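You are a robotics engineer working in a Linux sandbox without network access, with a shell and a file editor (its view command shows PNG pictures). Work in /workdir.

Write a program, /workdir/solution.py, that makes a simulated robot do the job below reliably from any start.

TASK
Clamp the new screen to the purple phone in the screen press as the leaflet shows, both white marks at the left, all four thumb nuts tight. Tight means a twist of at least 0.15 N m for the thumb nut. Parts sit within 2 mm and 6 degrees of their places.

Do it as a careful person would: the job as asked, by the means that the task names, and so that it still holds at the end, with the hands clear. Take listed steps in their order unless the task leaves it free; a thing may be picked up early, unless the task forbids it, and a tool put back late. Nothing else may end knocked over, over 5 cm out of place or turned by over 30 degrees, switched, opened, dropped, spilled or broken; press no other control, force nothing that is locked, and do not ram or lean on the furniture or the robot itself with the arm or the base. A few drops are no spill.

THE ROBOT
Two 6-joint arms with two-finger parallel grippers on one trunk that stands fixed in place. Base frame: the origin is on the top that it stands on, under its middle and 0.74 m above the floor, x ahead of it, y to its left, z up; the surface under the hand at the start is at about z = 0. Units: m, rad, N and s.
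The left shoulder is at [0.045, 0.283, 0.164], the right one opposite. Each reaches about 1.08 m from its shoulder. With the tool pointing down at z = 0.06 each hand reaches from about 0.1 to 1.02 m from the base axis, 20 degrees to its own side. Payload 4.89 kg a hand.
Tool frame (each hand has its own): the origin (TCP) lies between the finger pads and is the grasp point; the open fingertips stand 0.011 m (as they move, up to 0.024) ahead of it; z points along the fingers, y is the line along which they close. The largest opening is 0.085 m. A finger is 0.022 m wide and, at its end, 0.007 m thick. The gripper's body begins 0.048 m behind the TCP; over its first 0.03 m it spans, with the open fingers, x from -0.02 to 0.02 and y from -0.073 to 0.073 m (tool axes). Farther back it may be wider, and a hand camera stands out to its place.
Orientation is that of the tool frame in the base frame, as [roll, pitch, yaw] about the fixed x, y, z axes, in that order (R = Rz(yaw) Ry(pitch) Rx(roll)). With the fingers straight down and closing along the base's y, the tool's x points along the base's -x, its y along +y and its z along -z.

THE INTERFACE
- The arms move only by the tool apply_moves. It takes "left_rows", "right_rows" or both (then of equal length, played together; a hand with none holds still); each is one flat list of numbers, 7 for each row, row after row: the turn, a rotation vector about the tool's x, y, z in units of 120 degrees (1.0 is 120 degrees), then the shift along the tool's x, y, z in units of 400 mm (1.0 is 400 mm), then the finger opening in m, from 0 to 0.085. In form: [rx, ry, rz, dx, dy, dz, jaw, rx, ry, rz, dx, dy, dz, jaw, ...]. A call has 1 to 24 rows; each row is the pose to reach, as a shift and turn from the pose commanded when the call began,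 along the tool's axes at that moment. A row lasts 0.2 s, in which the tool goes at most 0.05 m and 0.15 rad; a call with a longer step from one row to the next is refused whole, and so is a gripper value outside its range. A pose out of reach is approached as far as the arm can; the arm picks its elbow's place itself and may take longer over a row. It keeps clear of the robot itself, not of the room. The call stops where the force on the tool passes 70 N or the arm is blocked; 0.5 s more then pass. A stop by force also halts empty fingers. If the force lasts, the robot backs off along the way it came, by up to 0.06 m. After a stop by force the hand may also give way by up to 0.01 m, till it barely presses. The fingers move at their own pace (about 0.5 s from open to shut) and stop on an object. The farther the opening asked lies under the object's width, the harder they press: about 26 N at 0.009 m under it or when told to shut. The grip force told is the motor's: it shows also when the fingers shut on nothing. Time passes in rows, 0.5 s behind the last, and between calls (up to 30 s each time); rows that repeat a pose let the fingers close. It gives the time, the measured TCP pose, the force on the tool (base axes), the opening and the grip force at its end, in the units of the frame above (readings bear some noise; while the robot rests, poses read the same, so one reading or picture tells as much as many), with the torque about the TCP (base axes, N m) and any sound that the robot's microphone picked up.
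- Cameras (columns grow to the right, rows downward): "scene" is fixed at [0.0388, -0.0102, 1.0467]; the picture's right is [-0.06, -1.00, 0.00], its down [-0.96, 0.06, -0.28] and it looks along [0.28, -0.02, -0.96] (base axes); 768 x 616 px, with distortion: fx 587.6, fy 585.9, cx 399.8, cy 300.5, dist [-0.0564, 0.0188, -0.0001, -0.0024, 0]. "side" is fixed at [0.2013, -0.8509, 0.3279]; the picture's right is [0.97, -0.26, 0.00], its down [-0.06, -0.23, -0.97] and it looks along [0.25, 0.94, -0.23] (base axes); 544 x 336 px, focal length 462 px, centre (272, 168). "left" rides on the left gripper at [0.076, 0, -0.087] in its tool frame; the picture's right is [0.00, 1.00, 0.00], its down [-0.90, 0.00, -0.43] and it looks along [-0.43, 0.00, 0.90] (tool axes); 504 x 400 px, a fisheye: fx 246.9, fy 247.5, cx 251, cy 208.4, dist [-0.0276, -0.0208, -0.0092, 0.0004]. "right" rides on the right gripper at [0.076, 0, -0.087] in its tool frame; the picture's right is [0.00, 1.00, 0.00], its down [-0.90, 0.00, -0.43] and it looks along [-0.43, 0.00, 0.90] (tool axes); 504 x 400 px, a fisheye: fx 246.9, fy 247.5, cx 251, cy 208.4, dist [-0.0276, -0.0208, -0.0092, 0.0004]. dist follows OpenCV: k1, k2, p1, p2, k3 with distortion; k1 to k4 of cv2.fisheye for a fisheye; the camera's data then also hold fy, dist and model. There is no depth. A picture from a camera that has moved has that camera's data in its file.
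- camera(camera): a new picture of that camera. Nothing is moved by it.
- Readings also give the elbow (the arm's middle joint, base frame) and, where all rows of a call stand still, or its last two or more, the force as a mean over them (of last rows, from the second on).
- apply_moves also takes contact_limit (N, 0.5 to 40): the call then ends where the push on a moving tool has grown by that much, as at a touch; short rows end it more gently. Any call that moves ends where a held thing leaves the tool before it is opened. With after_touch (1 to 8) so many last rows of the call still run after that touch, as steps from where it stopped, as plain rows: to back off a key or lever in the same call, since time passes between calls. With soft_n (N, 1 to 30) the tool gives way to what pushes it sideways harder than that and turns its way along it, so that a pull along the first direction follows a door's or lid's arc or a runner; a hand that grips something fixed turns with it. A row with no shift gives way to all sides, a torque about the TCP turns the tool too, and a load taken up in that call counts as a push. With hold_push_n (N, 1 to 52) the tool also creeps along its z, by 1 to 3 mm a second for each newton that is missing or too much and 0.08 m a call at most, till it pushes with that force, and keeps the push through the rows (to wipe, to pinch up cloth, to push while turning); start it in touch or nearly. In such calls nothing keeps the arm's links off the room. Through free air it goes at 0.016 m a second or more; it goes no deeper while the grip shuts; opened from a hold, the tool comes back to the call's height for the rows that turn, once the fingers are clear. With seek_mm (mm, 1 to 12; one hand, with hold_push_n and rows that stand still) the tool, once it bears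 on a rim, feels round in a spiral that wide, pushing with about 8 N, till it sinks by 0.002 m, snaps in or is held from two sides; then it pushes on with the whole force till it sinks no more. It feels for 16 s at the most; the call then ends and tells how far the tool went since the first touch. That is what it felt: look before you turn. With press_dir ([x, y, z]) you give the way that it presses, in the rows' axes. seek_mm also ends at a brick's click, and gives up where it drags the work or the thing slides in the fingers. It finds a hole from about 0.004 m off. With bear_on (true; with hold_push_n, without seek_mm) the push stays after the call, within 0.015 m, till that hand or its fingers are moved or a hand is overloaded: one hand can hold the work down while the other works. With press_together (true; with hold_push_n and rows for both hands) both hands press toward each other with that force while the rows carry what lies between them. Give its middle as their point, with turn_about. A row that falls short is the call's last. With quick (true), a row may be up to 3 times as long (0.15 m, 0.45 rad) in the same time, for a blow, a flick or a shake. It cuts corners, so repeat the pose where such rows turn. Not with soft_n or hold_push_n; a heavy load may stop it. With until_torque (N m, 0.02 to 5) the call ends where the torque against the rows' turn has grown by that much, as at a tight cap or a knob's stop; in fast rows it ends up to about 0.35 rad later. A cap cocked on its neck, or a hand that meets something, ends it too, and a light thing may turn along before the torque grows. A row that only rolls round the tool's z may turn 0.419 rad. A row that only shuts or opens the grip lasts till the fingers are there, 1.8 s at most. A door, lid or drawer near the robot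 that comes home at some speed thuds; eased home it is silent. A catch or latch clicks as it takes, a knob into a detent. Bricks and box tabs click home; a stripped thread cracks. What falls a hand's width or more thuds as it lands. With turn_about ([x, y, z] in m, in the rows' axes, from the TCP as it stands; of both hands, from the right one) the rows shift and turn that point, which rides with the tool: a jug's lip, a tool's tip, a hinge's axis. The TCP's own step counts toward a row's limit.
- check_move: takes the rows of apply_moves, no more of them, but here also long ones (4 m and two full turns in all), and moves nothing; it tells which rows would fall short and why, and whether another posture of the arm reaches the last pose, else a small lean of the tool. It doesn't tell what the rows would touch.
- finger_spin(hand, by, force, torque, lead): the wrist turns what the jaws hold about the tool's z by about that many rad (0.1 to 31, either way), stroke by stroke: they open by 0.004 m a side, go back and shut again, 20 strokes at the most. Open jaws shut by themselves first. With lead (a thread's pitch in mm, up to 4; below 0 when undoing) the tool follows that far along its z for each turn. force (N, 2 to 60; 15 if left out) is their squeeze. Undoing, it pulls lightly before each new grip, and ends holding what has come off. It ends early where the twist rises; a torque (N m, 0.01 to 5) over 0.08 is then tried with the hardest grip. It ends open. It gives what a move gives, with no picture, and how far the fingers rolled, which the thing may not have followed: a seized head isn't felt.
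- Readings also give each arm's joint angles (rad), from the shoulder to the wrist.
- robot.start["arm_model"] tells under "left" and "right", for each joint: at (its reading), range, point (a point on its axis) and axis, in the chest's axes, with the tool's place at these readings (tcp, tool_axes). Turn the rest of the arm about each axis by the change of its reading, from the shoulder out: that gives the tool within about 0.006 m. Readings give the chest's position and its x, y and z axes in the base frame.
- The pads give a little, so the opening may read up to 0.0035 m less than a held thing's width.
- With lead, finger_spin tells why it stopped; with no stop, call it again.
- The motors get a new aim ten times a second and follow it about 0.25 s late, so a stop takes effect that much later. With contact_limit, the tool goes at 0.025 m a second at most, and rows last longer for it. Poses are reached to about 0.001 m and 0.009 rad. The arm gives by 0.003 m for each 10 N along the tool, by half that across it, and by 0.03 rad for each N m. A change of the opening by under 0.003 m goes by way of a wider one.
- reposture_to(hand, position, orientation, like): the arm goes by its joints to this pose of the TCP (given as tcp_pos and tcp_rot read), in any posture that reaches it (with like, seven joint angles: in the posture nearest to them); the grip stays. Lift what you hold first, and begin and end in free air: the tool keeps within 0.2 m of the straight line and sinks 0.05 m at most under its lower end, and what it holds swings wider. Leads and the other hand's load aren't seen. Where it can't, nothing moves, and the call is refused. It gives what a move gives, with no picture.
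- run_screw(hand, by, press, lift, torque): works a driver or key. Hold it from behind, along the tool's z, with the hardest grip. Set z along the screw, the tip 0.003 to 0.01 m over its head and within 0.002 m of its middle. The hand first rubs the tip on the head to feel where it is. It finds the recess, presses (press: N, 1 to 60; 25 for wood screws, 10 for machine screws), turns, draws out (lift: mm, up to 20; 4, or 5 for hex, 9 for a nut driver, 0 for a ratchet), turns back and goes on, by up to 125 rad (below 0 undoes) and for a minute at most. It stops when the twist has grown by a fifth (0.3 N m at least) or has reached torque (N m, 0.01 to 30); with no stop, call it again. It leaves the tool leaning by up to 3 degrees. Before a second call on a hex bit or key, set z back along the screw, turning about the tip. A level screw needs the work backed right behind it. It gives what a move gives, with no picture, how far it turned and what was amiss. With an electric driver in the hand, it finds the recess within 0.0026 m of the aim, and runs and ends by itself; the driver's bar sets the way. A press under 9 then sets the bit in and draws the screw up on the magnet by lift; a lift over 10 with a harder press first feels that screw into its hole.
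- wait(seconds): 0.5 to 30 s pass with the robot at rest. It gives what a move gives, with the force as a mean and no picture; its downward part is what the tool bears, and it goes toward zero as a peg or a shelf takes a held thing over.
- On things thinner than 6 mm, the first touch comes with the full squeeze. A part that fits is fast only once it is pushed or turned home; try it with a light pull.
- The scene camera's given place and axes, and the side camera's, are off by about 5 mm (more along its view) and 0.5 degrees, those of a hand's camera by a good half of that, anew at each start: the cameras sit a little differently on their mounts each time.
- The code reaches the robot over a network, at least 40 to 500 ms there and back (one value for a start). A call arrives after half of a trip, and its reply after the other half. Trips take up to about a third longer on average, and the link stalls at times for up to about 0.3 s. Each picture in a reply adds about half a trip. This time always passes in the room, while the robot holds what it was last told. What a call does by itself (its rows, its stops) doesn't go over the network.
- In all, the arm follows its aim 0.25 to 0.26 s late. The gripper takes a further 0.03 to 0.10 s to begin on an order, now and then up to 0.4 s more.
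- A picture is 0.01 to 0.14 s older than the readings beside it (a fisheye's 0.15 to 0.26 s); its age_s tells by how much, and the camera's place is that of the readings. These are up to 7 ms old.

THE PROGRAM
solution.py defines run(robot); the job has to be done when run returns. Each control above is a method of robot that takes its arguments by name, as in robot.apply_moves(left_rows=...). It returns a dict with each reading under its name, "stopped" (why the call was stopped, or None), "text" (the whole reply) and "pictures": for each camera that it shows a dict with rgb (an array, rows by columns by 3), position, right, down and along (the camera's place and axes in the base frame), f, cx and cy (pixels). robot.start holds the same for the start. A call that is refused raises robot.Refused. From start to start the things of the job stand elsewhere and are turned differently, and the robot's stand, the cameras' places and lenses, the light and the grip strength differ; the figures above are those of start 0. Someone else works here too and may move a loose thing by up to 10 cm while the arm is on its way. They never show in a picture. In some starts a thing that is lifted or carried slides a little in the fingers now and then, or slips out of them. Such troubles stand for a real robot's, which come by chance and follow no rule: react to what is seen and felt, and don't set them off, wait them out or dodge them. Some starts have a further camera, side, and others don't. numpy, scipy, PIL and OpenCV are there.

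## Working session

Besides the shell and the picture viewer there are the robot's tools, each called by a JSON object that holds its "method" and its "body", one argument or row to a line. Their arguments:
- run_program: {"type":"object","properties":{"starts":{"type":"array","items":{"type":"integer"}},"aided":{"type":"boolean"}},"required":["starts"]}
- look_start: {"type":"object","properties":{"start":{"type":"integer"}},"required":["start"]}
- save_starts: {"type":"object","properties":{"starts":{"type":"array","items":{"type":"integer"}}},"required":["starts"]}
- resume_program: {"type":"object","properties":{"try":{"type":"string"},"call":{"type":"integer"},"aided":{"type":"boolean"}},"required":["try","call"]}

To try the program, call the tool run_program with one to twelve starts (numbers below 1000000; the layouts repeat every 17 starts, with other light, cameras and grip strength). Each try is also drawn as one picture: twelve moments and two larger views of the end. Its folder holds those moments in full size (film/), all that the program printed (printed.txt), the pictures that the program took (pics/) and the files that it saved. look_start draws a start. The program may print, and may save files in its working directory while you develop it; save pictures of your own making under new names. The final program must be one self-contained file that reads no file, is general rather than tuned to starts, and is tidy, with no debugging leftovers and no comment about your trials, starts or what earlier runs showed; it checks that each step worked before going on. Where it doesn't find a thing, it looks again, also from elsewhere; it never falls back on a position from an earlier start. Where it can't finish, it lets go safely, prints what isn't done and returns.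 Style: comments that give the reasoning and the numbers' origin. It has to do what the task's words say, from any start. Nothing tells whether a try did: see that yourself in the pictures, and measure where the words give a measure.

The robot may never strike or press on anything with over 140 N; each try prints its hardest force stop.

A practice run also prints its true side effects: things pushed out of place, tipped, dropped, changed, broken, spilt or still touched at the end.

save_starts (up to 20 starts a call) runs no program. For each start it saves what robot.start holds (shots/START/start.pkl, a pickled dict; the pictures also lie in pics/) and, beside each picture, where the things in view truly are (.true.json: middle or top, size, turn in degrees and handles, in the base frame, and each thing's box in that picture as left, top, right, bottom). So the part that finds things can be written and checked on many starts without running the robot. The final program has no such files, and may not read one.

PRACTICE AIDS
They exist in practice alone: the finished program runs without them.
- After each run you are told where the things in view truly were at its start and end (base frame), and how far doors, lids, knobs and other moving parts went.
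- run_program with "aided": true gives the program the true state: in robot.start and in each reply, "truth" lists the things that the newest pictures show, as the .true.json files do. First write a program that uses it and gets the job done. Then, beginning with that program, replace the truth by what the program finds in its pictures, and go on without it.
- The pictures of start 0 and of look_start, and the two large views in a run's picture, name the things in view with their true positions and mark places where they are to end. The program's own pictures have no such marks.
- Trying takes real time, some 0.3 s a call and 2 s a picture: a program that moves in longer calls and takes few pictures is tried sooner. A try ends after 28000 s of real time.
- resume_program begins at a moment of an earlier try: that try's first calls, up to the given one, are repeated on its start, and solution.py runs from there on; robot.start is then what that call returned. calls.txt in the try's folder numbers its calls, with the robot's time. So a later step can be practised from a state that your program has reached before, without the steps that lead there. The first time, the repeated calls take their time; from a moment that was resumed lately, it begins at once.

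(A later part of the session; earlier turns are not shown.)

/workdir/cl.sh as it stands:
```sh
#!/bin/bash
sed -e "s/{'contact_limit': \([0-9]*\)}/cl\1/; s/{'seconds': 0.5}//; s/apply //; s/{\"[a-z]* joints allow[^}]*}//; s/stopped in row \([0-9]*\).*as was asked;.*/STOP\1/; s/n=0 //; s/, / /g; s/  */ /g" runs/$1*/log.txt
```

```bash
cd /workdir && cat src/35_grips.py src/37_sight.py
```

```text
# --------------------------------------------------------------------------------------
# Choosing grips
# --------------------------------------------------------------------------------------
# Height of the shut fingertips over a part's underside: low enough to hold it well, high
# enough to clear what it is set on. The 2 mm screen is safe only with the tips a bit below it.
TIP_HEIGHT = {'phone': 0.0015, 'screen': -0.001, 'pad': 0.0, 'plate': 0.0015,
              'bar': 0.0025, 'buffer': 0.0025, 'nut': 0.003}
LEANS = (0.0, 0.3, -0.3, 0.55, -0.55, 0.8, -0.8)
HALF_TURN = Pose.flat(0, 0, 0, np.pi)


def opening_for(kind):
    """Wide enough to go over a part with 7 mm to spare on each side."""
    return SIZE[kind][1] + 0.014


def holds(kind, lean):
    """Tool poses, in a part's frame, that grip it across its width. A leaning finger holds by
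    its lower corner. A bar is light enough to be taken off its middle."""
    headings = np.arange(16) * np.pi / 8 if kind in RINGS else (0, np.pi)
    corner = [-0.007 * np.sign(lean), 0, tip_reach(SIZE[kind][1])]
    height = TIP_HEIGHT[kind] + 0.004 * abs(np.sin(lean))
    for heading, x in itertools.product(headings, (0, 0.025, -0.025) if kind == 'bar' else [0]):
        axes = tool_axes(heading, lean)
        yield Pose([x, 0, height] - axes @ corner, axes)


def alike(kind, pose):
    """The poses in which a part is as good as in this one."""
    count = 12 if kind in RINGS else 1 if kind in ('phone', 'screen') else 2
    return [pose @ Pose.flat(0, 0, 0, 2 * np.pi * k / count) for k in range(count)]


def way_up(pose, direction):
    """Poses from this one along a direction up to the travelling height."""
    length = max(TRAVEL - pose.p[2], 0.02) / direction[2]
    return [pose.moved(direction * length * share) for share in (0, 0.3, 0.65, 1)]


def way_out(grip):
    return way_up(grip, -grip.R[:, 2])


class Chooser:
    """Picks the arm and the tool poses that leave the most room."""

    def __init__(self, bench, planner):
        self.bench, self.planner = bench, planner
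        self.failed = []                            # (arm, tool pose) of grips that didn't work

    def above(self, foot, but=None):
        """The low things that fingers could meet beside a part standing at this height."""
        return [box for box in self.bench.low_things(but) if box.top > foot + 0.0025]

    def pick_cost(self, arm, part, hold, low):
        grip = part.pose @ hold
        tried = sum(other is arm and pose.apart(grip) < 0.02 and np.linalg.norm(turn_of(pose.R.T @ grip.R)) < 0.5
                    for other, pose in self.failed)
        return (self.planner.cost(arm, way_out(grip), opening_for(part.kind), low)
                + 20 * abs(hold.p[0]) * (part.kind == 'bar') + tried)

    def placing(self, arm, load, seats):
        """(cost, seat) of the best of these places for a held part."""
        options = [(np.inf, None)]
        for seat in seats:
            low = self.above(seat.p[2])
            for pose in alike(load.kind, seat):
                way = way_up(pose @ load.pose.inverse(), UP)
                options.append((self.planner.cost(arm, way, opening_for(load.kind), low, load), pose))
        return min(options, key=lambda option: option[0])

    def picking(self, part, seats, arms, leans=LEANS):
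        """(cost, arm, hold, direct) for a part. It isn't direct where that hold can't reach any
        seat, so that the part has to be set down on the way and taken anew."""
        best = (np.inf, None, None, False)
        low = self.above(part.pose.p[2], part)
        for lean, arm in itertools.product(leans, arms):
            if abs(lean) > best[0]:
                break
            options = sorted(((self.pick_cost(arm, part, hold, low), hold) for hold in holds(part.kind, lean)),
                             key=lambda option: option[0])
            for cost, hold in options[:1 if part.kind in RINGS else None]:
                if cost < best[0]:
                    spinnable = part.kind != 'nut' or lean == 0
                    onward = self.placing(arm, Part(part.kind, hold.inverse()), seats)[0] if spinnable else np.inf
                    total = cost + min(onward, 3)
                    if total < best[0]:
                        best = (total, arm, hold, onward < 3)
        return best

    def resting_place(self, arm, seats):
        """A bare spot where the arm can set its load down and from which some arm can take it
        upright to a seat."""
        kind, here = arm.load.kind, arm.tool @ arm.load.pose
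        things = self.bench.low_things() + self.bench.furniture
        xs, ys = self.bench.region()
        spots = corners(np.arange(xs[0] + 0.12, xs[1], 0.025), np.arange(*ys, 0.025), [0])
        room = np.min([box.distance(spots) for box in things], 0) - SIZE[kind][0] / 2
        spots = spots[room > 0.025]
        order = np.linalg.norm(spots - self.bench.press.p, axis=1) + 0.5 * np.linalg.norm(spots - here.p, axis=1)
        best = (np.inf, None)
        for spot in spots[np.argsort(order)[:150:3]]:
            cost, pose = self.placing(arm, arm.load, [Pose.flat(*spot, here.yaw + k) for k in
                                                     ([0] if kind in RINGS else (0, np.pi / 2, np.pi))])
            if cost < best[0]:
                onward, _, _, direct = self.picking(Part(kind, pose), seats, self.planner.arms, [0.0])
                if direct and cost + onward < best[0]:
                    best = (cost + onward, pose)
            if best[0] < 1.5 + np.arccos(min(-arm.tool.R[2, 2], 1)):
                break
        return best[1]

    def viewpoints(self, point, distance, arms):
        """(cost, arm, tool pose) with the point that far along the tool's axis, best first."""
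        options = []
        for arm, heading, lean in itertools.product(arms, np.arange(8) * np.pi / 4, (0.0, 0.35, -0.35, 0.7)):
            axes = tool_axes(heading, lean)
            pose = Pose(point - axes[:, 2] * distance / np.cos(lean), axes)
            options.append((self.planner.cost(arm, [pose], OPEN), arm, pose))
        return sorted((option for option in options if np.isfinite(option[0])), key=lambda option: option[0])


# --------------------------------------------------------------------------------------
# Looking
# --------------------------------------------------------------------------------------
# How far a pose may differ from its guess (shifts, then turns, in the part's axes).
TILTED = (0.01, 0.01, 0.008, 0.15, 0.15, 0.2)
HELD = (0.002, 0.0002, 0.0006, 0.005, 0.015, 0.004)     # the pads fix it across its width
SLID = (0.008, 0.0005, 0.004, 0.02, 0.2, 0.01)
PRESS_AT_REST = (0.0015, 0.0015, 1e-5, 1e-5, 1e-5, 0.012)


def better_fit(view, kind, guess, snug, loose):
    """(pose, share) by the snug prior, unless the loose one fits clearly better."""
    pose, share, _ = measure(view, kind, guess, snug)
    other, other_share, _ = measure(view, kind, guess, loose, reaches=(12, 8, 5, 3, 2, 2))
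    return (other, other_share) if other_share > share + 0.15 else (pose, share)


class Cameras:
    def __init__(self, robot, arms):
        self.robot, self.arms = robot, {arm.side: arm for arm in arms}
        self.names = [name for name in ('scene', 'left', 'right') if name in robot.start['pictures']]
        self.shifts = {}                            # corrections of the fixed camera's place
        self.beige = {}

    def view(self, name, picture):
        """The picture with the robot's own body masked out."""
        arm = self.arms.get(name)
        view = View(picture, arm, arm and arm.tool)
        view.given = view.given.moved(self.shifts.get(name, 0))
        balls = [TRUNK]
        for other in self.arms.values():
            centres, radii = other.link.balls(other.config, hand_balls(other.gap))
            balls.append(np.c_[centres[0], radii][:Linkage.OUTER if other is arm else None])
        fingers = [arm.tool.out(solid) for solid in finger_solids(arm.gap)] if arm else []
        view.hidden = view.masked([ball[:3] + ball[3] * BALL_SKIN for ball in np.vstack(balls)] + fingers)
        self.beige[name] = view.balance(self.beige.get(name))
        return view

    def look(self, name):
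        self.arms.get(name, self.arms['left']).rest()
        return self.view(name, self.robot.camera(camera=name)['pictures'][name])

    def find_bench(self, views):
        """The bench as placed by the mats, or None. A view may take one mat for the other, so
        the views vote; the hands' nearer cameras count most and set the fixed one right."""
        seen = [(name, score * (3 if view.arm else 1), pose) for name, view in views.items()
                for score, pose in match(view, 'mats', (0.15, 0.5), (-0.45, 0.45), 0.0, least=0.3)]
        groups = [[other for other in seen if other[2].apart(one[2]) < 0.03] for one in seen]
        group = max(groups, key=lambda group: (len(group), sum(weight for _, weight, _ in group)), default=[])
        if len(group) < 2:
            return None
        middle = np.average([pose.p for _, _, pose in group], 0, [weight for _, weight, _ in group])
        for name, _, pose in group:
            if name not in self.arms:
                self.shifts[name] = middle - pose.p
                views[name].given = views[name].given.moved(middle - pose.p)
        return Bench(Pose(middle), find_leaflet(views.values(), Pose(middle)))


class Lookout:
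    """Keeps what is known of the bench up to date, moving the hands' cameras as needed."""

    def __init__(self, cameras, chooser):
        self.cameras, self.chooser = cameras, chooser
        self.bench, self.planner = chooser.bench, chooser.planner
        self.label_known = False

    def sweep(self, near):
        """Yields ever more views of the worktop: the fixed camera's, now that the arms stand
        elsewhere, then the hands' from 0.26 m up, beginning round the point `near`."""
        yield self.cameras.look('scene'), None
        (x0, x1), (y0, y1) = self.bench.region()
        spots = corners(np.linspace(x0 + 0.15, x1 - 0.11, 3), np.linspace(y0 + 0.13, y1 - 0.13, 4), [0])
        spots = spots[np.argsort(np.linalg.norm(spots - near, axis=1))]
        for spot in [near * [1, 1, 0], *spots]:
            # Where the hand can't stand over a spot, it does so higher up or nearer to the mats.
            stands = ((spot + share * (self.bench.frame.p - spot), height)
                      for share in (0, 0.3, 0.6) for height in (0.22, 0.32))
            options = next(filter(None, (self.chooser.viewpoints(*stand, self.planner.arms) for stand in stands)), [])
            for _, arm, pose in options[:1]:
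                self.planner.travel(arm, pose)
                yield self.cameras.look(arm.side), spot

    def find_press(self, views):
        """The press's rough pose from these views, else from further ones."""
        found = [self.bench.spot_press(view, hidden=self.bench.clutter_mask(view)) for view in views]
        further = (self.bench.spot_press(view) for view, _ in self.sweep(self.bench.frame.p))
        best = max(filter(None, found), key=lambda one: one[0], default=None) or next(filter(None, further), None)
        if best is None:
            raise Trouble("the press can't be found")
        self.bench.press = best[1]

    def press_near(self, view, hidden=None):
        """The press's rough pose, if its shape shows within 0.13 m of its last place."""
        last = self.bench.press
        found = self.bench.spot_press(view, last.p, 0.13, hidden)
        return found and Pose.flat(*found[1].p, last.yaw + wrap(found[1].yaw - last.yaw, np.pi))

    def track_press(self, view, load=None):
        """Measure the press anew. It stands loose, so where its edges aren't near their last
        place, its shape is sought farther off."""
        bench, last = self.bench, self.bench.press
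        kind = 'filled press' if bench.fitted else 'press'
        covers = [Part(part.kind, last @ part.pose) for part in bench.fitted if part.kind not in SLABS]
        covers += [Part(load.kind, view.tool @ load.pose)] if load else []
        hidden = view.masked([Box.standing(part.pose, np.add(SIZE[part.kind], [0.004, 0.004, 0])).corners
                              for part in covers])
        pose, share, _ = measure(view, kind, last, PRESS_AT_REST, hidden)
        guess = self.press_near(view, hidden) if share < 0.6 else None
        if guess:
            pose, share, _ = max((pose, share, None), measure(view, kind, guess, LYING, hidden), key=lambda fit: fit[1])
        if share < 0.45:
            raise Trouble("the press doesn't show where it was")
        bench.press = pose

    def calibrate(self, arm):
        """Before an arm's first work, view the press from three sides. That sets its camera
        right, and the first time it also tells on which side the press's label is."""
        if arm.calibrated:
            return
        views = []
        for _, _, pose in self.chooser.viewpoints(self.bench.press.p + 0.02 * UP, 0.10, [arm]):
            if len(views) < 3 and all(abs(wrap(pose.yaw - view.tool.yaw)) > 1.3 for view in views):
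                self.planner.travel(arm, pose)
                views.append(self.cameras.look(arm.side))
                self.bench.press = self.press_near(views[-1]) or self.bench.press
        if len(views) > 1:                          # else this arm only fetches parts for the other
            press, share = calibrate(arm, views, self.bench.press, 'filled press' if self.bench.fitted else 'press')
            if share < 0.5:
                raise Trouble(f"the {arm.side} camera's views of the press don't agree")
            contrast = 1.0 if self.label_known else sum(label_contrast(view, press) for view in views)
            if abs(contrast) < 0.05:
                raise Trouble("the press's label doesn't show")
            self.bench.press, self.label_known = press if contrast > 0 else press @ HALF_TURN, True
            for view in views:
                self.bench.notice(view, press.p, 0.17)
        arm.calibrated = True

    def candidate(self, kind, near):
        """The loose part of this kind that was seen best; searches if none is known."""
        views = self.sweep(near)
        while not any(part.kind == kind for part in self.bench.loose):
            view, spot = next(views, (None, None))
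            if view is None:
                raise Trouble(f"a {kind} can't be found")
            self.bench.notice(view, spot, np.inf if spot is None else 0.26)
        return max((part for part in self.bench.loose if part.kind == kind), key=lambda part: part.score)

    def locate(self, arm, part):
        """Measure a part from close by. It may have been moved by 0.1 m since it was seen."""
        view = self.cameras.look(arm.side)
        self.bench.notice(view, part.pose.p, 0.13)
        near = [other for other in self.bench.loose if other.kind == part.kind and other.pose.apart(part.pose) < 0.18]
        found = min(near, key=lambda other: other.pose.apart(part.pose), default=None)
        if found is None:
            raise Trouble(f'the {part.kind} is no longer where it was seen')
        loose = LYING if part.kind in RINGS else TILTED     # a ring is too small to tell its height
        found.pose, share = better_fit(view, part.kind, found.pose, LYING, loose)
        if share < 0.4 and found.pose.apart(part.pose) < 0.03:
            self.bench.loose.remove(found)
            raise Trouble(f'what looked like a {part.kind} has other edges')
        return found

    def note_load(self, arm):
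        """See how the part looks in the fingers before it is lifted. This close, the camera is
        off by a millimetre, so later pictures count only by how they differ from this one."""
        pose, share = better_fit(self.cameras.look(arm.side), arm.load.kind, arm.tool @ arm.load.pose, HELD, SLID)
        arm.load_seen = arm.tool.inverse() @ pose if share > 0.4 else arm.load.pose
        if np.linalg.norm(arm.load_seen.p - arm.load.pose.p) > 0.003:   # the fingers pushed it
            arm.load.pose = arm.load_seen

    def check_load(self, arm):
        """Measure whether the part has slid in the fingers, and the press under it."""
        view = self.cameras.look(arm.side)
        pose, share = better_fit(view, arm.load.kind, arm.tool @ arm.load_seen, HELD, SLID)
        seen = arm.tool.inverse() @ pose
        slide = arm.load_seen.inverse() @ seen
        if share > 0.4 and (np.linalg.norm(slide.p) > 0.0008 or np.linalg.norm(turn_of(slide.R)) > 0.025):
            arm.load.pose, arm.load_seen = arm.load.pose @ slide, seen
        self.track_press(view, arm.load)
```

```bash
cd /workdir && cat src/40_job.py src/50_run.py devlog.py devrun.py
```

```text
# --------------------------------------------------------------------------------------
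# The job
# --------------------------------------------------------------------------------------
FACING = -np.pi / 2             # the press's yaw with its label towards the robot
TORQUE = 0.22                   # N m: half as much again as asked, against the sensor's noise
TRIES = 6
# Pushes (N) that count as a touch. Parts that fit the nest closely rub on it with 4 N.
TOUCH = {'phone': 9, 'screen': 4, 'pad': 9, 'plate': 9, 'bar': 6, 'buffer': 6, 'nut': 4}


class Job:
    def __init__(self, robot):
        self.robot = robot
        self.arms = [Arm(robot, 'left'), Arm(robot, 'right')]
        self.cameras = Cameras(robot, self.arms)
        self.bench = self.planner = self.chooser = self.lookout = None
        self.last_seen = {}                         # where to begin a search for each kind
        self.tight = []

    def survey(self):
        """Find the bench, the press and what parts show. Where the start's pictures don't do,
        the hands draw up and back, which frees the fixed camera's view and widens their own."""
        views = {name: self.cameras.view(name, self.robot.start['pictures'][name]) for name in self.cameras.names}
        self.bench = self.cameras.find_bench(views)
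        for _ in range(2):
            if self.bench is None:
                for arm in self.arms:
                    arm.slide(arm.tool.moved(0.05 * UP + 0.15 * (arm.link.base - arm.tool.p) * [1, 1, 0]))
                views = {name: self.cameras.look(name) for name in self.cameras.names}
                self.bench = self.cameras.find_bench(views)
        if self.bench is None:
            raise Trouble("the mats can't be found")
        self.planner = Planner(self.bench, self.arms)
        self.chooser = Chooser(self.bench, self.planner)
        self.lookout = Lookout(self.cameras, self.chooser)
        self.lookout.find_press(views.values())
        for view in views.values():
            self.bench.notice(view)

    def persist(self, step, *arguments):
        """Do a step; after trouble, get clear and try again."""
        for attempt in range(TRIES):
            try:
                if attempt:
                    self.recover()
                return step(*arguments)
            except (Trouble, self.robot.Refused) as trouble:
                print(f'Trouble: {trouble}')
        raise Trouble(f'{TRIES} tries failed')

    def rise(self, arm, direction=UP):
        if arm.tool.p[2] < TRAVEL - 0.005:
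            way = way_up(arm.tool, direction)
            arm.slide(arm.tool.moved(0.012 * direction), 0.004)     # slowly past the walls and studs
            arm.slide(way[-1])

    def let_go(self, arm):
        """Open the fingers and draw them up. Gives the part where it was left."""
        part = Part(arm.load.kind, arm.tool @ arm.load.pose, 1.0)
        arm.load = None
        arm.set_jaws(opening_for(part.kind))
        self.rise(arm)
        return part

    def recover(self):
        """Leave both hands empty at travelling height."""
        for arm in self.arms:
            if arm.load and arm.holding:
                self.rise(arm)
                self.set_down(arm)
            elif arm.load:                          # the call ended where the part fell
                self.last_seen[arm.load.kind], arm.load = arm.tool.p, None
                self.rise(arm)
                self.bench.notice(self.cameras.look(arm.side), arm.tool.p, 0.19)
            elif arm.tool.p[2] < TRAVEL - 0.005:
                arm.set_jaws(min(OPEN, max(arm.opening, arm.gap + 0.01)))
                self.rise(arm, -arm.tool.R[:, 2])

    # ---- the press ----
    def face_press(self):
        """Tell which way round the press stands, and turn it if its label doesn't face the
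        robot: the leaflet's left and the robot's left are then the same."""
        arm = self.chooser.viewpoints(self.bench.press.p + 0.02 * UP, 0.10, self.arms)[0][1]
        self.lookout.calibrate(arm)
        centre = self.bench.press.p
        for _ in range(4):
            angle = wrap(FACING - self.bench.press.yaw)
            if abs(angle) < np.pi / 4:
                return
            self.turn_press(centre, angle if abs(angle) < 1.8 else angle / 2)
        raise Trouble("the press doesn't turn")

    def turn_press(self, centre, angle):
        """Hold one end of the nest and turn the press flat on the bench (lifted, it would sag in
        the fingers), round a point near `centre` where its corners pass the things beside it."""
        def swing(pivot, grip):
            press = self.bench.press
            return [Pose.flat(*pivot, press.yaw + angle * share) @ grip for share in np.linspace(0, 1, 19)]

        rim = np.c_[rectangle(*SIZE['press'][:2], 0.002, 0.012)[:, :2], np.zeros(40)]
        beside = self.bench.mats + [part.box for part in self.bench.loose]

        def squeeze(pivot):
            swept = np.vstack([pose.out(rim) for pose in swing(pivot, Pose([0, 0, 0.001]))])
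            return 0.1 * np.linalg.norm(pivot - centre) - min(0.012, *(box.distance(swept).min() for box in beside))

        pivot = min(centre + corners(*[np.linspace(-0.024, 0.024, 7)] * 2, [0]), key=squeeze)
        # The nest's end is 0.077 m across; at this height the tips stay 2 mm over the base.
        grips = [Pose([x, 0, 0.0325], tool_axes(heading)) for x in (-0.0635, 0.0635) for heading in (0, np.pi)]

        def awkward(option):
            arm, grip = option
            poses = [self.bench.press @ grip] + swing(pivot, grip)
            rolls = np.array([arm.link.config(pose)[5] for pose in poses])
            unwinds = np.abs(np.diff(rolls)).max() > 1
            return np.inf if unwinds else self.planner.cost(arm, poses + way_up(poses[0], UP), OPEN)

        arm, grip = min(itertools.product(self.arms, grips), key=awkward)
        if np.isinf(awkward((arm, grip))):
            raise Trouble('no arm can turn the press')
        self.lookout.calibrate(arm)
        arm.opening = OPEN
        self.planner.travel(arm, way_up(self.bench.press @ grip, UP)[-1], swing(pivot, grip)[::6])
        self.lookout.track_press(self.cameras.look(arm.side))
        self.go_down(arm, self.bench.press @ grip, 0.02)
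        arm.set_jaws(0.0)
        if abs(arm.gap - 2 * NEST_OUTER[1]) > 0.004:
            raise Trouble('the fingers missed the nest')
        poses = swing(pivot, grip)
        stopped = arm.slide(poses[0], 0.005) or arm.play(poses[1:])
        self.bench.press = Pose.flat(*(arm.tool @ grip.inverse()).p[:2], 0, (arm.tool @ grip.inverse()).yaw)
        arm.set_jaws(OPEN)
        self.rise(arm)
        self.lookout.track_press(self.cameras.look(arm.side))
        if stopped:
            raise Trouble(f'turning the press was stopped ({stopped})')

    # ---- taking a part ----
    def go_down(self, arm, grip, height):
        """Bring the open fingers along their axis to a grip, aiming anew at that height over it."""
        before = grip.moved(grip.R[:, 2] * height / grip.R[2, 2])
        arm.slide(before.moved(-0.02 * grip.R[:, 2]))
        touched = arm.slide(before, contact_limit=6)
        if not touched:
            arm.settle(before, 0.0015)
            touched = arm.slide(grip, 0.004, contact_limit=6)
        if (arm.tool.p - grip.p)[2] > 0.004:
            self.chooser.failed.append((arm, grip))
            raise Trouble('the fingers met something on their way down' if touched else 'the arm fell short')
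        if not touched:
            arm.settle(grip, 0.0008)

    def reach_for(self, kind, seats):
        """Bring a hand over a part of this kind. Gives (arm, part, hold, direct) once the part
        has been measured from about where the best grip begins."""
        part = self.lookout.candidate(kind, self.last_seen.get(kind, self.bench.press.p))
        seen_by = None
        for _ in range(5):
            self.last_seen[kind] = part.pose.p
            _, arm, hold, direct = self.chooser.picking(part, seats, self.arms)
            if arm is None:
                self.bench.loose.remove(part)
                raise Trouble(f'no arm can reach the {kind}')
            way = way_out(part.pose @ hold)
            close = arm is seen_by and np.linalg.norm(way[-1].p - arm.tool.p) < 0.03
            self.lookout.calibrate(arm)
            arm.opening = opening_for(kind)
            self.planner.travel(arm, way[-1], way)
            if close:
                return arm, part, hold, direct
            part, seen_by = self.lookout.locate(arm, part), arm
        raise Trouble(f'the {kind} keeps changing its place')

    def pick(self, arm, part, hold):
        grip, (_, width, height) = part.pose @ hold, SIZE[part.kind]
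        self.go_down(arm, grip, height + 0.004)
        arm.set_jaws(0.0)
        if not -0.004 < arm.gap - width < 0.0025:
            self.chooser.failed.append((arm, grip))
            raise Trouble(f'the fingers shut to {arm.gap:.4f} m, which is not the width of the {part.kind}')
        # The pads centre and square the part; along and into them it stays where it lay.
        axes = hold.R.T @ turn(UP * hold.yaw * (part.kind in RINGS))
        arm.load = Part(part.kind, Pose(arm.tool.into(part.pose.p) * [1, 0, 1], axes))
        self.bench.loose = [other for other in self.bench.loose if other.pose.apart(part.pose) > 0.01]
        self.lookout.note_load(arm)
        self.rise(arm, -grip.R[:, 2])

    # ---- putting it down ----
    def carry(self, arm, seat):
        way = way_up(seat @ arm.load.pose.inverse(), UP)
        self.planner.travel(arm, way[-1], way)

    def hover(self, arm, seat, height, within=0.001):
        """Hold the load still with its underside at this height over a seat."""
        goal = seat.moved(UP * (height - seat.p[2])) @ arm.load.pose.inverse()
        if arm.slide(goal, 0.01, contact_limit=6):
            raise Trouble(f'the {arm.load.kind} met something on its way down')
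        arm.settle(goal, within)

    def lower(self, arm, seat):
        """Go down in steps of 6 mm, each aimed anew, till the load touches or is 1.5 mm under
        its seat. Gives the height over the seat at which it ends."""
        goal = seat @ arm.load.pose.inverse()
        for _ in range(15):
            aim = max((arm.tool.p - goal.p)[2] - 0.006, -0.0015)
            if arm.slide(arm.towards(goal.moved(UP * aim)), 0.002, contact_limit=TOUCH[arm.load.kind]) or aim == -0.0015:
                break
        return (arm.tool.p - goal.p)[2]

    def set_down(self, arm):
        """Lay the load on a bare spot, to be taken anew from there."""
        seats = [self.bench.press @ seat for seat in self.bench.seats(arm.load.kind)]
        spot = self.chooser.resting_place(arm, seats)
        if spot is None:
            raise Trouble(f'no place to set the {arm.load.kind} down')
        self.carry(arm, spot)
        self.hover(arm, spot, 0.012, 0.003)
        self.lower(arm, spot)
        self.bench.loose.append(self.let_go(arm))

    def insert(self, arm, seat):
        """Put the load into the nest or over the studs; `seat` is in the press's frame."""
        kind = arm.load.kind
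        entry = NEST_TOP if kind in SLABS else STUD_TOP
        end = STUD_TOP if kind == 'nut' else SEAT[kind]
        for _ in range(3):
            for height in sorted({STUD_TOP, entry}, reverse=True):
                self.hover(arm, self.bench.press @ seat, height + 0.008, 0.003)
                self.lookout.check_load(arm)
            self.hover(arm, self.bench.press @ seat, entry + 0.003, 0.0007)
            if SEAT[kind] + self.lower(arm, self.bench.press @ seat) < end + 0.0045:
                return
        raise Trouble(f"the {kind} doesn't go into its place")

    def fit(self, kind):
        """Fetch the next part of this kind and put it in its place."""
        for _ in range(3):
            seats = [self.bench.press @ seat for seat in self.bench.seats(kind)]
            arm, part, hold, direct = self.reach_for(kind, seats)
            self.pick(arm, part, hold)
            goal = self.chooser.placing(arm, arm.load, seats)[1] if direct else None
            if goal is not None:
                break
            self.set_down(arm)
        else:
            raise Trouble(f"the {kind} can't be brought to the press")
        seat = self.bench.press.inverse() @ goal
        self.carry(arm, goal)
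        self.insert(arm, seat)
        if kind == 'screen':                        # it alone has more than 2 mm of play in the nest
            self.hover(arm, self.bench.press @ seat, (arm.tool @ arm.load.pose).p[2] + 0.0008, 0.0007)
        if kind == 'nut':
            self.run_down(arm)
        else:
            self.let_go(arm)
        self.bench.fitted.append(Part(kind, seat))
        self.verify(arm)

    def verify(self, arm):
        view, part = self.cameras.look(arm.side), self.bench.fitted[-1]
        self.lookout.track_press(view)
        measure(view, part.kind, self.bench.press @ part.pose, (0.0005, 0.0005, 0.006, 1e-5, 1e-5, 1e-5) if part.kind in RINGS else LYING)

    # ---- the nuts ----
    def spin(self, arm, angle, **options):
        """Turn a nut clockwise. Gives how far the fingers went, and whether the twist rose."""
        reply = arm.read(self.robot.finger_spin(hand=arm.side, by=angle, lead=1.0, **options))
        arm.opening = opening_for('nut')
        return reply['fingers rolled'], 'twist' in (reply['stopped'] or '')

    def run_down(self, arm):
        """Spin the nut that stands on its stud down till it meets the buffer."""
        arm.load, total = None, 0.0
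        for _ in range(3):
            angle, risen = self.spin(arm, 22)
            total += angle
            if risen:
                break
        self.rise(arm)

    def tighten(self, seat):
        """Twist a nut to the torque. Gives the angle that this took."""
        options = [(arm, hold) for arm in self.arms if arm.calibrated for hold in holds('nut', 0.0)]
        arm, hold = min(options, key=lambda option: self.planner.cost(
            option[0], way_out(self.bench.press @ seat @ option[1]), opening_for('nut')))
        arm.opening = opening_for('nut')
        way = way_out(self.bench.press @ seat @ hold)
        self.planner.travel(arm, way[-1], way)
        self.lookout.track_press(self.cameras.look(arm.side))
        self.go_down(arm, self.bench.press @ seat.moved(0.001 * UP) @ hold, 0.016)
        angle, risen = self.spin(arm, 8, torque=TORQUE)
        self.rise(arm)
        if not risen:
            raise Trouble("a nut turns without getting tight")
        return angle

    def tighten_all(self):
        """Crosswise, so that the screen is pressed evenly. Tightening one nut eases the others,
        so the rounds go on till none of them turns much any more."""
        seats = [Pose.flat(*STUDS[k], SEAT['nut']) for k in (0, 3, 1, 2)]
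        for _ in range(2):
            angles = [self.persist(self.tighten, seat) for seat in seats]

    def withdraw(self):
        """End with both hands well over the bench."""
        self.recover()
        for arm in self.arms:
            if arm.tool.p[2] < 0.2:
                arm.slide(arm.tool.moved(0.08 * UP))

    def work(self):
        self.survey()
        self.persist(self.face_press)
        for kind in SLABS + ('bar',) + RINGS:
            while self.bench.missing(kind):
                self.persist(self.fit, kind)
        self.tighten_all()


def run(robot):
    job = Job(robot)
    try:
        job.work()
    except Trouble as trouble:
        print(f'Not done: {trouble}')
    job.withdraw()


# ---- development only ----
import pickle, time
np.set_printoptions(precision=4, suppress=True, linewidth=220)
LOG = open('log.txt', 'w')
def log(*a):
    LOG.write(" ".join(map(str, a)) + "\n"); LOG.flush()
class Spy:
    """Logs every call; keeps the pictures with their readings."""
    def __init__(s, robot):
        s._r = robot; s.start = robot.start; s.Refused = robot.Refused; s.last = robot.start; s.n = 0; s.pics = []; s.truth = robot.start.get('truth')
    def __getattr__(s, name):
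        f = getattr(s._r, name)
        def call(**k):
            s.n += 1
            try:
                o = f(**k)
            except s.Refused as e:
                log(f'#{s.n} {name} REFUSED {e}'); raise
            opts = {a: b for a, b in k.items() if not a.endswith('_rows')}
            if name == 'camera':
                s.pics.append((s.n, k['camera'], {a: b for a, b in s.last.items() if a not in ('pictures', 'truth')}, o['pictures'][k['camera']], o.get('truth')))
                s.truth = o.get('truth')
                log(f'#{s.n} camera {k["camera"]} pic {len(s.pics) - 1}')
                return o
            if 'left_tcp_pos' not in o:
                log(f'#{s.n} {name} {o["text"][:200]}'); return o
            s.last = o
            h = k.get('hand') or ('left' if 'left_rows' in k else 'right' if 'right_rows' in k else s.__dict__.get('h', 'left')); s.h = h
            rows = k.get(h + '_rows', [])
            extra = {a: b for a, b in o.items() if not a.startswith(('left_', 'right_', 'chest')) and a not in ('t', 'text', 'pictures', 'truth', 'stopped')}
            log(f'#{s.n} t={o["t"]:.1f} {name[:5]} {h[0]} n={len(rows) // 7} {opts or ""} p={np.round(np.array(o[h + "_tcp_pos"]) * 1000, 1).tolist()} r={o[h + "_tcp_rot"]} F={o[h + "_wrist_force"]} T={o[h + "_wrist_torque"]} gap={o[h + "_finger_gap"]} {o[h + "_finger_force"]} {o["stopped"] or ""} {extra or ""}')
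            if name in ('finger_spin',): log('   TEXT', ' | '.join(l for l in o['text'].split('\n') if not l.startswith(('left_', 'right_', 'chest', 't:'))))
            return o
        return call
    def save(s):
        pickle.dump(s.pics, open('pics.pkl', 'wb'))


import builtins, traceback
NAMES = {'screen press': 'press', 'screenless phone': 'phone', 'new screen': 'screen', 'silicone pad': 'pad', 'pressure plate': 'plate', 'clamp bar': 'bar', 'rubber buffer': 'buffer', 'thumb nut': 'nut'}
SPY = None
def print(*a):
    log('PRINT', *a); builtins.print(*a)
def fmt(p): return f'{np.round(p.p * 1000, 1).tolist()} {np.degrees(p.yaw):.1f} tilt {np.degrees(np.arccos(min(1, p.R[2, 2]))):.1f}'
def true(kind, p):
    c = [t for t in (SPY.truth or []) if NAMES.get(t['name']) == kind]
    if not c: return ''
    t = min(c, key=lambda t: np.hypot(*(t['centre'][:2] - p.p[:2])))
    return f"| true {np.round((np.r_[t['centre'][:2], t['foot_top_z'][0]] - p.p) * 1000, 1).tolist()} yaw {t['yaw']} tilt {t['tilt']}"
_measure = measure
def measure(view, kind, guess, spread=LYING, hidden=None, reaches=(8, 5, 3, 2, 2)):
    r = _measure(view, kind, guess, spread, hidden, reaches); d = guess.inverse() @ r[0]
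    log(f'  measure {kind} {spread[0]} d={np.round(d.p * 1000, 1).tolist()} {np.round(turn_of(d.R) * 1000).tolist()} share {r[1]:.2f} at {fmt(r[0])}', true(kind.split()[-1], r[0]))
    return r
_label = label_contrast
def label_contrast(view, press):
    r = _label(view, press); log(f'  label {r:.3f}'); return r
def traced(cls, name, show=lambda s, a, r: '', before=False):
    f = getattr(cls, name)
    def g(s, *a, **k):
        if before: log(f'== {name}', show(s, a, None))
        t = time.process_time(); r = f(s, *a, **k)
        if not before: log(f'  {name} ({time.process_time() - t:.1f}s)', show(s, a, r))
        return r
    setattr(cls, name, g)
traced(Job, 'fit', lambda s, a, r: a[0], True); traced(Job, 'recover', before=True); traced(Job, 'set_down', before=True); traced(Job, 'turn_press', lambda s, a, r: a[1], True); traced(Job, 'tighten', before=True)
traced(Job, 'lower', lambda s, a, r: f'{r * 1000:.1f} miss {np.round(a[1].into((a[0].tool @ a[0].load.pose).p) * 1000, 1).tolist()}')
traced(Bench, 'notice', lambda s, a, r: ' '.join(f'{p.kind}{np.round(p.pose.p[:2] * 1000).astype(int).tolist()}{p.score:.2f}' for p in s.loose if len(a) < 2 or a[1] is None or np.hypot(*(p.pose.p - a[1])[:2]) < 0.15))
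traced(Chooser, 'picking', lambda s, a, r: f'{a[0].kind} {r[0]:.2f} {r[1] and r[1].side} lean {r[2] and np.arccos(min(1, -r[2].R[2, 2])):.2f} direct {r[3]}' if r[1] else 'none')
_cal = calibrate
def calibrate(arm, views, press, kind):
    r = _cal(arm, views, press, kind); d = CAMERA_MOUNT.inverse() @ arm.mount
    log(f'  CALIB {arm.side} {len(views)} share {r[1]:.2f} {fmt(r[0])} mount {np.round(d.p * 1000, 1)} {np.round(turn_of(d.R) * 1000, 1)}', true('press', r[0])); MOUNTS[arm.side] = (arm.mount.p, arm.mount.R); return r
MOUNTS = {}
if FAST:
    Job.run_down = lambda s, arm: s.let_go(arm)
    Job.tighten_all = lambda s: None
_run = run
def run(robot):
    global SPY
    SPY = Spy(robot); t0 = time.time()
    try:
        _run(SPY)
    except Exception:
        log(traceback.format_exc()); raise
    finally:
        log('END real', time.time() - t0, 'cpu', time.process_time())
        SPY.save(); pickle.dump(MOUNTS, open('mounts.pkl', 'wb'))
```

```bash
cd /workdir && ls runs runs/015_start0 runs/015_start0/film && ./cl.sh 015_start0 | grep -n "== \|PRINT\|lower" | cut -c1-150
```

```text
runs:
002_start6
003_start0
004_start0
005_start0
008_start16
009_start0
010_start23
010_start6
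010_start8
011_start6
012_start0
013_start0
014_start0
015_start0
015_start6

runs/015_start0:
calls.txt
film
film.png
log.txt
mounts.pkl
pics
pics.pkl
printed.txt
solution.py

runs/015_start0/film:
00_0s.png
01_63s.png
02_112s.png
03_156s.png
04_219s.png
05_301s.png
06_476s.png
07_650s.png
08_882s.png
09_1135s.png
10_1483s.png
11_1672s.png
21:== fit phone
61: lower (0.0s) 14.5 miss [-0.7 0.9 14.5]
79: lower (0.0s) 14.7 miss [0.4 0.5 14.7]
98: lower (0.0s) 6.0 miss [-0.7 0.2 6.0]
99:PRINT Trouble: the phone doesn't go into its place
100:== recover 
103:== set_down 
111: lower (0.0s) -0.7 miss [0.3 -0.2 -0.7]
115:== fit phone
159: lower (0.0s) -0.2 miss [-0.7 -0.5 -0.2]
167:== fit screen
205: lower (0.0s) 2.1 miss [0.2 -0.9 2.1]
214:== fit pad
253: lower (0.0s) 6.2 miss [-0.7 -0.0 6.2]
271: lower (0.0s) 0.2 miss [-0.1 0.0 0.2]
279:== fit plate
320: lower (0.0s) -0.4 miss [0.3 -0.2 -0.4]
328:== fit bar
364: lower (0.0s) -0.2 miss [0.7 -0.0 -0.2]
372:== fit bar
412: lower (0.0s) -0.1 miss [-0.5 0.5 -0.1]
420:== fit buffer
451: lower (0.0s) 16.3 miss [-0.3 0.9 16.3]
464: lower (0.0s) 1.7 miss [-0.3 0.1 1.7]
472:== fit buffer
510: lower (0.0s) 17.6 miss [-0.2 -0.1 17.6]
520: lower (0.0s) 16.8 miss [0.2 0.3 16.9]
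529: lower (0.0s) 17.0 miss [0.9 -1.0 17.1]
530:PRINT Trouble: the buffer doesn't go into its place
531:== recover 
534:== set_down 
541: lower (0.0s) -0.3 miss [0.8 -0.3 -0.3]
545:== fit buffer
582: lower (0.0s) -0.9 miss [-0.4 -0.2 -0.9]
590:== fit buffer
623: lower (0.0s) 17.5 miss [0.7 -0.0 17.5]
634: lower (0.0s) 17.4 miss [-0.3 0.4 17.4]
644: lower (0.0s) 17.5 miss [-0.2 -0.2 17.5]
645:PRINT Trouble: the buffer doesn't go into its place
646:== recover 
649:== set_down 
657: lower (0.0s) -1.2 miss [-0.1 0.6 -1.2]
661:== fit buffer
692: lower (0.0s) 18.3 miss [-1.1 -0.4 18.3]
701: lower (0.0s) 18.0 miss [0.4 0.5 18.0]
712: lower (0.0s) 18.3 miss [0.4 -0.4 18.3]
713:PRINT Trouble: the buffer doesn't go into its place
714:== recover 
717:== set_down 
725: lower (0.0s) -0.5 miss [-0.1 -0.3 -0.5]
729:== fit buffer
761: lower (0.0s) 6.3 miss [-0.0 0.0 6.3]
778: lower (0.0s) -1.1 miss [0.5 0.1 -1.1]
786:== fit buffer
822: lower (0.0s) 16.4 miss [-0.1 -0.7 16.4]
834: lower (0.0s) -0.3 miss [-0.3 -0.0 -0.3]
842:== fit nut
877: lower (0.0s) 5.4 miss [0.2 0.1 5.4]
890:== fit nut
921: lower (0.0s) 11.5 miss [-0.4 0.4 11.5]
934:== fit nut
970: lower (0.0s) 5.5 miss [0.8 -1.0 5.5]
983:== fit nut
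1014: lower (0.0s) 9.3 miss [-1.0 1.4 9.3]
1027:== tighten 
1040:PRINT Trouble: a nut turns without getting tight
1041:== recover 
1042:== tighten 
1057:PRINT Trouble: a nut turns without getting tight
1058:== recover 
1059:== tighten 
1072:PRINT Trouble: a nut turns without getting tight
1073:== recover 
1074:== tighten 
1087:PRINT Trouble: a nut turns without getting tight
1088:== recover 
1089:== tighten 
1106:PRINT Trouble: a nut turns without getting tight
1107:== recover 
1108:== tighten 
1122:PRINT Trouble: a nut turns without getting tight
1123:PRINT Not done: 6 tries failed
1124:== recover 
```

```bash
cd /workdir && cat rp.py t3.py pm.py; ls start0/pics shots/0 shots/0/pics; cat shots/0/pics/000_scene.true.json | head -c 2500
```

```text
# replay helpers: views of a run's pictures with its calibrated mounts
import pickle, sys, time, json, glob
exec(''.join(open(f).read() for f in sorted(glob.glob('/workdir/src/*.py'))))
np.set_printoptions(precision=2,suppress=True,linewidth=200)
NAMES={'screen press':'press','screenless phone':'phone','new screen':'screen','silicone pad':'pad','pressure plate':'plate','clamp bar':'bar','rubber buffer':'buffer','thumb nut':'nut'}
class R: pass
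class Run:
    def __init__(s,name):
        d=glob.glob(f'/workdir/runs/{name}*')[0]; s.P=pickle.load(open(d+'/pics.pkl','rb')); s.M=pickle.load(open(d+'/mounts.pkl','rb'))
    def view(s,i):
        n,name,o,c,t=s.P[i]; r=R(); r.start=dict(o,pictures={}); s.arms=[Arm(r,h) for h in ('left','right')]
        for a in s.arms:
            if a.side in s.M: a.mount=Pose(*s.M[a.side])
        return Cameras(r,s.arms).view(name,c)
    def true(s,i,kind,near=None):
        c=[t for t in s.P[i][4] if NAMES.get(t['name'])==kind]
        if near is not None: c.sort(key=lambda t:np.hypot(*(t['centre'][:2]-np.array(near[:2]))))
        t=c[0]; return Pose.flat(*t['centre'][:2],0 if kind=='press' else t['centre'][2]-SIZE[kind][2]/2,np.radians(t['yaw']+90*(kind=='bar')))
def draw(v,kind,pose,sc=4,half=None):
    im=v.rgb[:,:,::-1].copy(); im=255*(im/255)**0.7; im[v.hidden>0]=im[v.hidden>0]*0.8+[40,0,0]; im=cv2.resize(np.uint8(np.clip(im,0,255)),None,fx=sc,fy=sc,interpolation=cv2.INTER_CUBIC)
    local=v.pose.inverse()@pose; rows=edges_of(kind,local.inverse().p); sp,ac,off,sh=edge_offsets(v,local,rows,None,2)
    for s,o,h in zip(sp,off,sh):
        if h: cv2.circle(im,tuple(np.int32((s+0.5)*sc)),1,(0,255,0) if abs(o)<1 else (0,0,255),-1)
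    if half:
        c=np.int32((sp.min(0)+sp.max(0))/2*sc); im=cv2.copyMakeBorder(im,half[1],half[1],half[0],half[0],0); im=im[c[1]:c[1]+2*half[1],c[0]:c[0]+2*half[0]]
    return im
def sheet(ims,cols):
    while len(ims)%cols: ims.append(ims[0]*0)
    cv2.imwrite('/workdir/tmp/a.png',np.vstack([np.hstack(ims[k:k+cols]) for k in range(0,len(ims),cols)]))
from rp import *
r=Run('014'); ims=[]
for i in (7,8,9):
    v=r.view(i); g=r.true(i,'screen'); p,sh,d=measure(v,'screen',g,HELD); print(i,(p.p-g.p)*1000,sh,d*1000); ims.append(draw(v,'screen',g,3,(270,400)))
sheet(ims,3)
# planner
v=r.view(13); L,Rr=r.arms; L.tool=Pose([.3556,.0587,.1153],L.tool.R); L.load=Part('screen',L.tool.inverse()@Pose.flat(.3556,.0587,.097,np.radians(-98)))
b=Bench(Pose([.342,.051,0]),Pose.flat(.519,.012)); b.press=r.true(13,'press'); pl=Planner(b,r.arms); ch=Chooser(b,pl)
spot=ch.resting_place(L,[b.press@s for s in b.seats('screen')]); print(spot.p,spot.yaw)
way=way_up(spot@L.load.pose.inverse(),UP); goal=L.link.config(way[-1]); print(goal,L.config,pl.margins(L,goal,pl.hand(L)),pl.margins(L,goal,pl.hand(L),True))
print(pl.route(L,goal,False)); print(pl.route(L,goal,True))
rt=pl.route(L,goal,False)
if rt is not None:
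    need=pl.swept(L,rt,way); print(pl.refuges(Rr,*need)); print([pl.route(Rr,s,True) for s in pl.refuges(Rr,*need)])
# usage: pm.py run cols scale idx...   (montage of a run's pictures, cropped when 'c' is appended to the scale)
import sys, pickle, cv2, numpy as np
P=pickle.load(open(f'runs/{sys.argv[1]}/pics.pkl','rb')); cols=int(sys.argv[2]); crop=sys.argv[3].endswith('c'); sc=float(sys.argv[3].rstrip('c')); ims=[]
for i in sys.argv[4:]:
    im=np.ascontiguousarray(P[int(i)][3]['rgb'][:,:,::-1])
    if crop and im.shape[0]==400: im=im[150:370,130:374]
    elif im.shape[0]!=400: im=cv2.resize(im,(504,400),interpolation=cv2.INTER_AREA)
    im=cv2.resize(im,None,fx=sc,fy=sc,interpolation=cv2.INTER_CUBIC); cv2.putText(im,f'{i} #{P[int(i)][0]}',(3,14),0,0.5,(0,255,255),1); ims.append(im)
while len(ims)%cols: ims.append(ims[0]*0)
cv2.imwrite('tmp/a.png',np.vstack([np.hstack(ims[k:k+cols]) for k in range(0,len(ims),cols)]))
shots/0:
pics
start.pkl

shots/0/pics:
000_left.json
000_left.png
000_left.true.json
000_right.json
000_right.png
000_right.true.json
000_scene.json
000_scene.png
000_scene.true.json
000_side.json
000_side.png
000_side.true.json

start0/pics:
000_left.json
000_left.png
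000_right.json
000_right.png
000_scene.json
000_scene.png
000_side.json
000_side.png
{"time_s": 0.0, "things": [{"name": "screen press", "centre": [0.357, 0.058, 0.032], "size": [0.176, 0.124, 0.064], "yaw": -98.0, "tilt": 0, "foot_top_z": [0.0, 0.064], "box": [301, 256, 402, 328]}, {"name": "screenless phone", "centre": [0.288, 0.285, 0.016], "size": [0.132, 0.06, 0.008], "yaw": -90.0, "tilt": 0, "foot_top_z": [0.012, 0.02], "box": [189, 317, 264, 354]}, {"name": "new screen", "centre": [0.382, 0.285, 0.013], "size": [0.128, 0.056, 0.002], "yaw": -90.0, "tilt": 0, "foot_top_z": [0.012, 0.014], "box": [194, 270, 263, 303]}, {"name": "silicone pad", "centre": [0.288, -0.181, 0.014], "size": [0.131, 0.059, 0.004], "yaw": -93.0, "tilt": 0, "foot_top_z": [0.012, 0.016], "box": [448, 303, 521, 336]}, {"name": "pressure plate", "centre": [0.377, -0.175, 0.016], "size": [0.131, 0.059, 0.008], "yaw": -92.0, "tilt": 0, "foot_top_z": [0.012, 0.02], "box": [440, 256, 513, 289]}, {"name": "clamp bar", "centre": [0.166, 0.083, 0.005], "size": [0.02, 0.112, 0.01], "yaw": 18.0, "tilt": 0, "foot_top_z": [0.0, 0.01], "box": [311, 381, 372, 412]}, {"name": "clamp bar", "centre": [0.212, -0.143, 0.005], "size": [0.02, 0.112, 0.01], "yaw": -1.0, "tilt": 0, "foot_top_z": [0.0, 0.01], "box": [436, 355, 498, 370]}, {"name": "rubber buffer", "centre": [0.147, 0.26, 0.005], "size": [0.018, 0.018, 0.01], "yaw": -9.0, "tilt": 0, "foot_top_z": [0.0, 0.01], "box": [236, 408, 248, 419]}, {"name": "rubber buffer", "centre": [0.496, 0.398, 0.005], "size": [0.018, 0.018, 0.01], "yaw": -124.0, "tilt": 0, "foot_top_z": [0.0, 0.01], "box": [167, 230, 178, 240]}, {"name": "rubber buffer", "centre": [0.547, 0.281, 0.005], "size": [0.018, 0.018, 0.01], "yaw": 107.0, "tilt": 0, "foot_top_z": [0.0, 0.01], "box":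 [228, 202, 238, 212]}, {"name": "rubber buffer", "centre": [0.675, 0.285, 0.005], "size": [0.018, 0.018, 0.01], "yaw": 6.0, "tilt": 0, "foot_top_z": [0.0, 0.01], "box": [227, 144, 237, 154]}, {"name": "thumb nut", "centre": [0.473, -0.056, 0.007], "size": [0.025, 0.025, 0.014], "yaw": -49.0, "tilt": 0, "foot_top_z": [0.0, 0.014], "box": [402, 223, 415, 237]}, {"name": "thumb nut", "centre": [0.425, -0.07, 0.007], "size": [0.025, 0.025, 0.014], "yaw": 1.0, "tilt": 0, "foot_top_z": [0.0, 0.014], "box": [411, 247, 425, 260]}, {"name": "thumb nut", "centre": [0.485, -0.182, 0.007], "size": [0.025, 0.025, 0.014], "yaw": 83.0, "tilt": 0, "foot_top_z": [0.0, 0.014], "box": [467, 214, 480, 228]}, {"name": "thumb nut", "centre": [0.437, -0.314, 0.007], "size": [0.025, 0.025, 0.014
```

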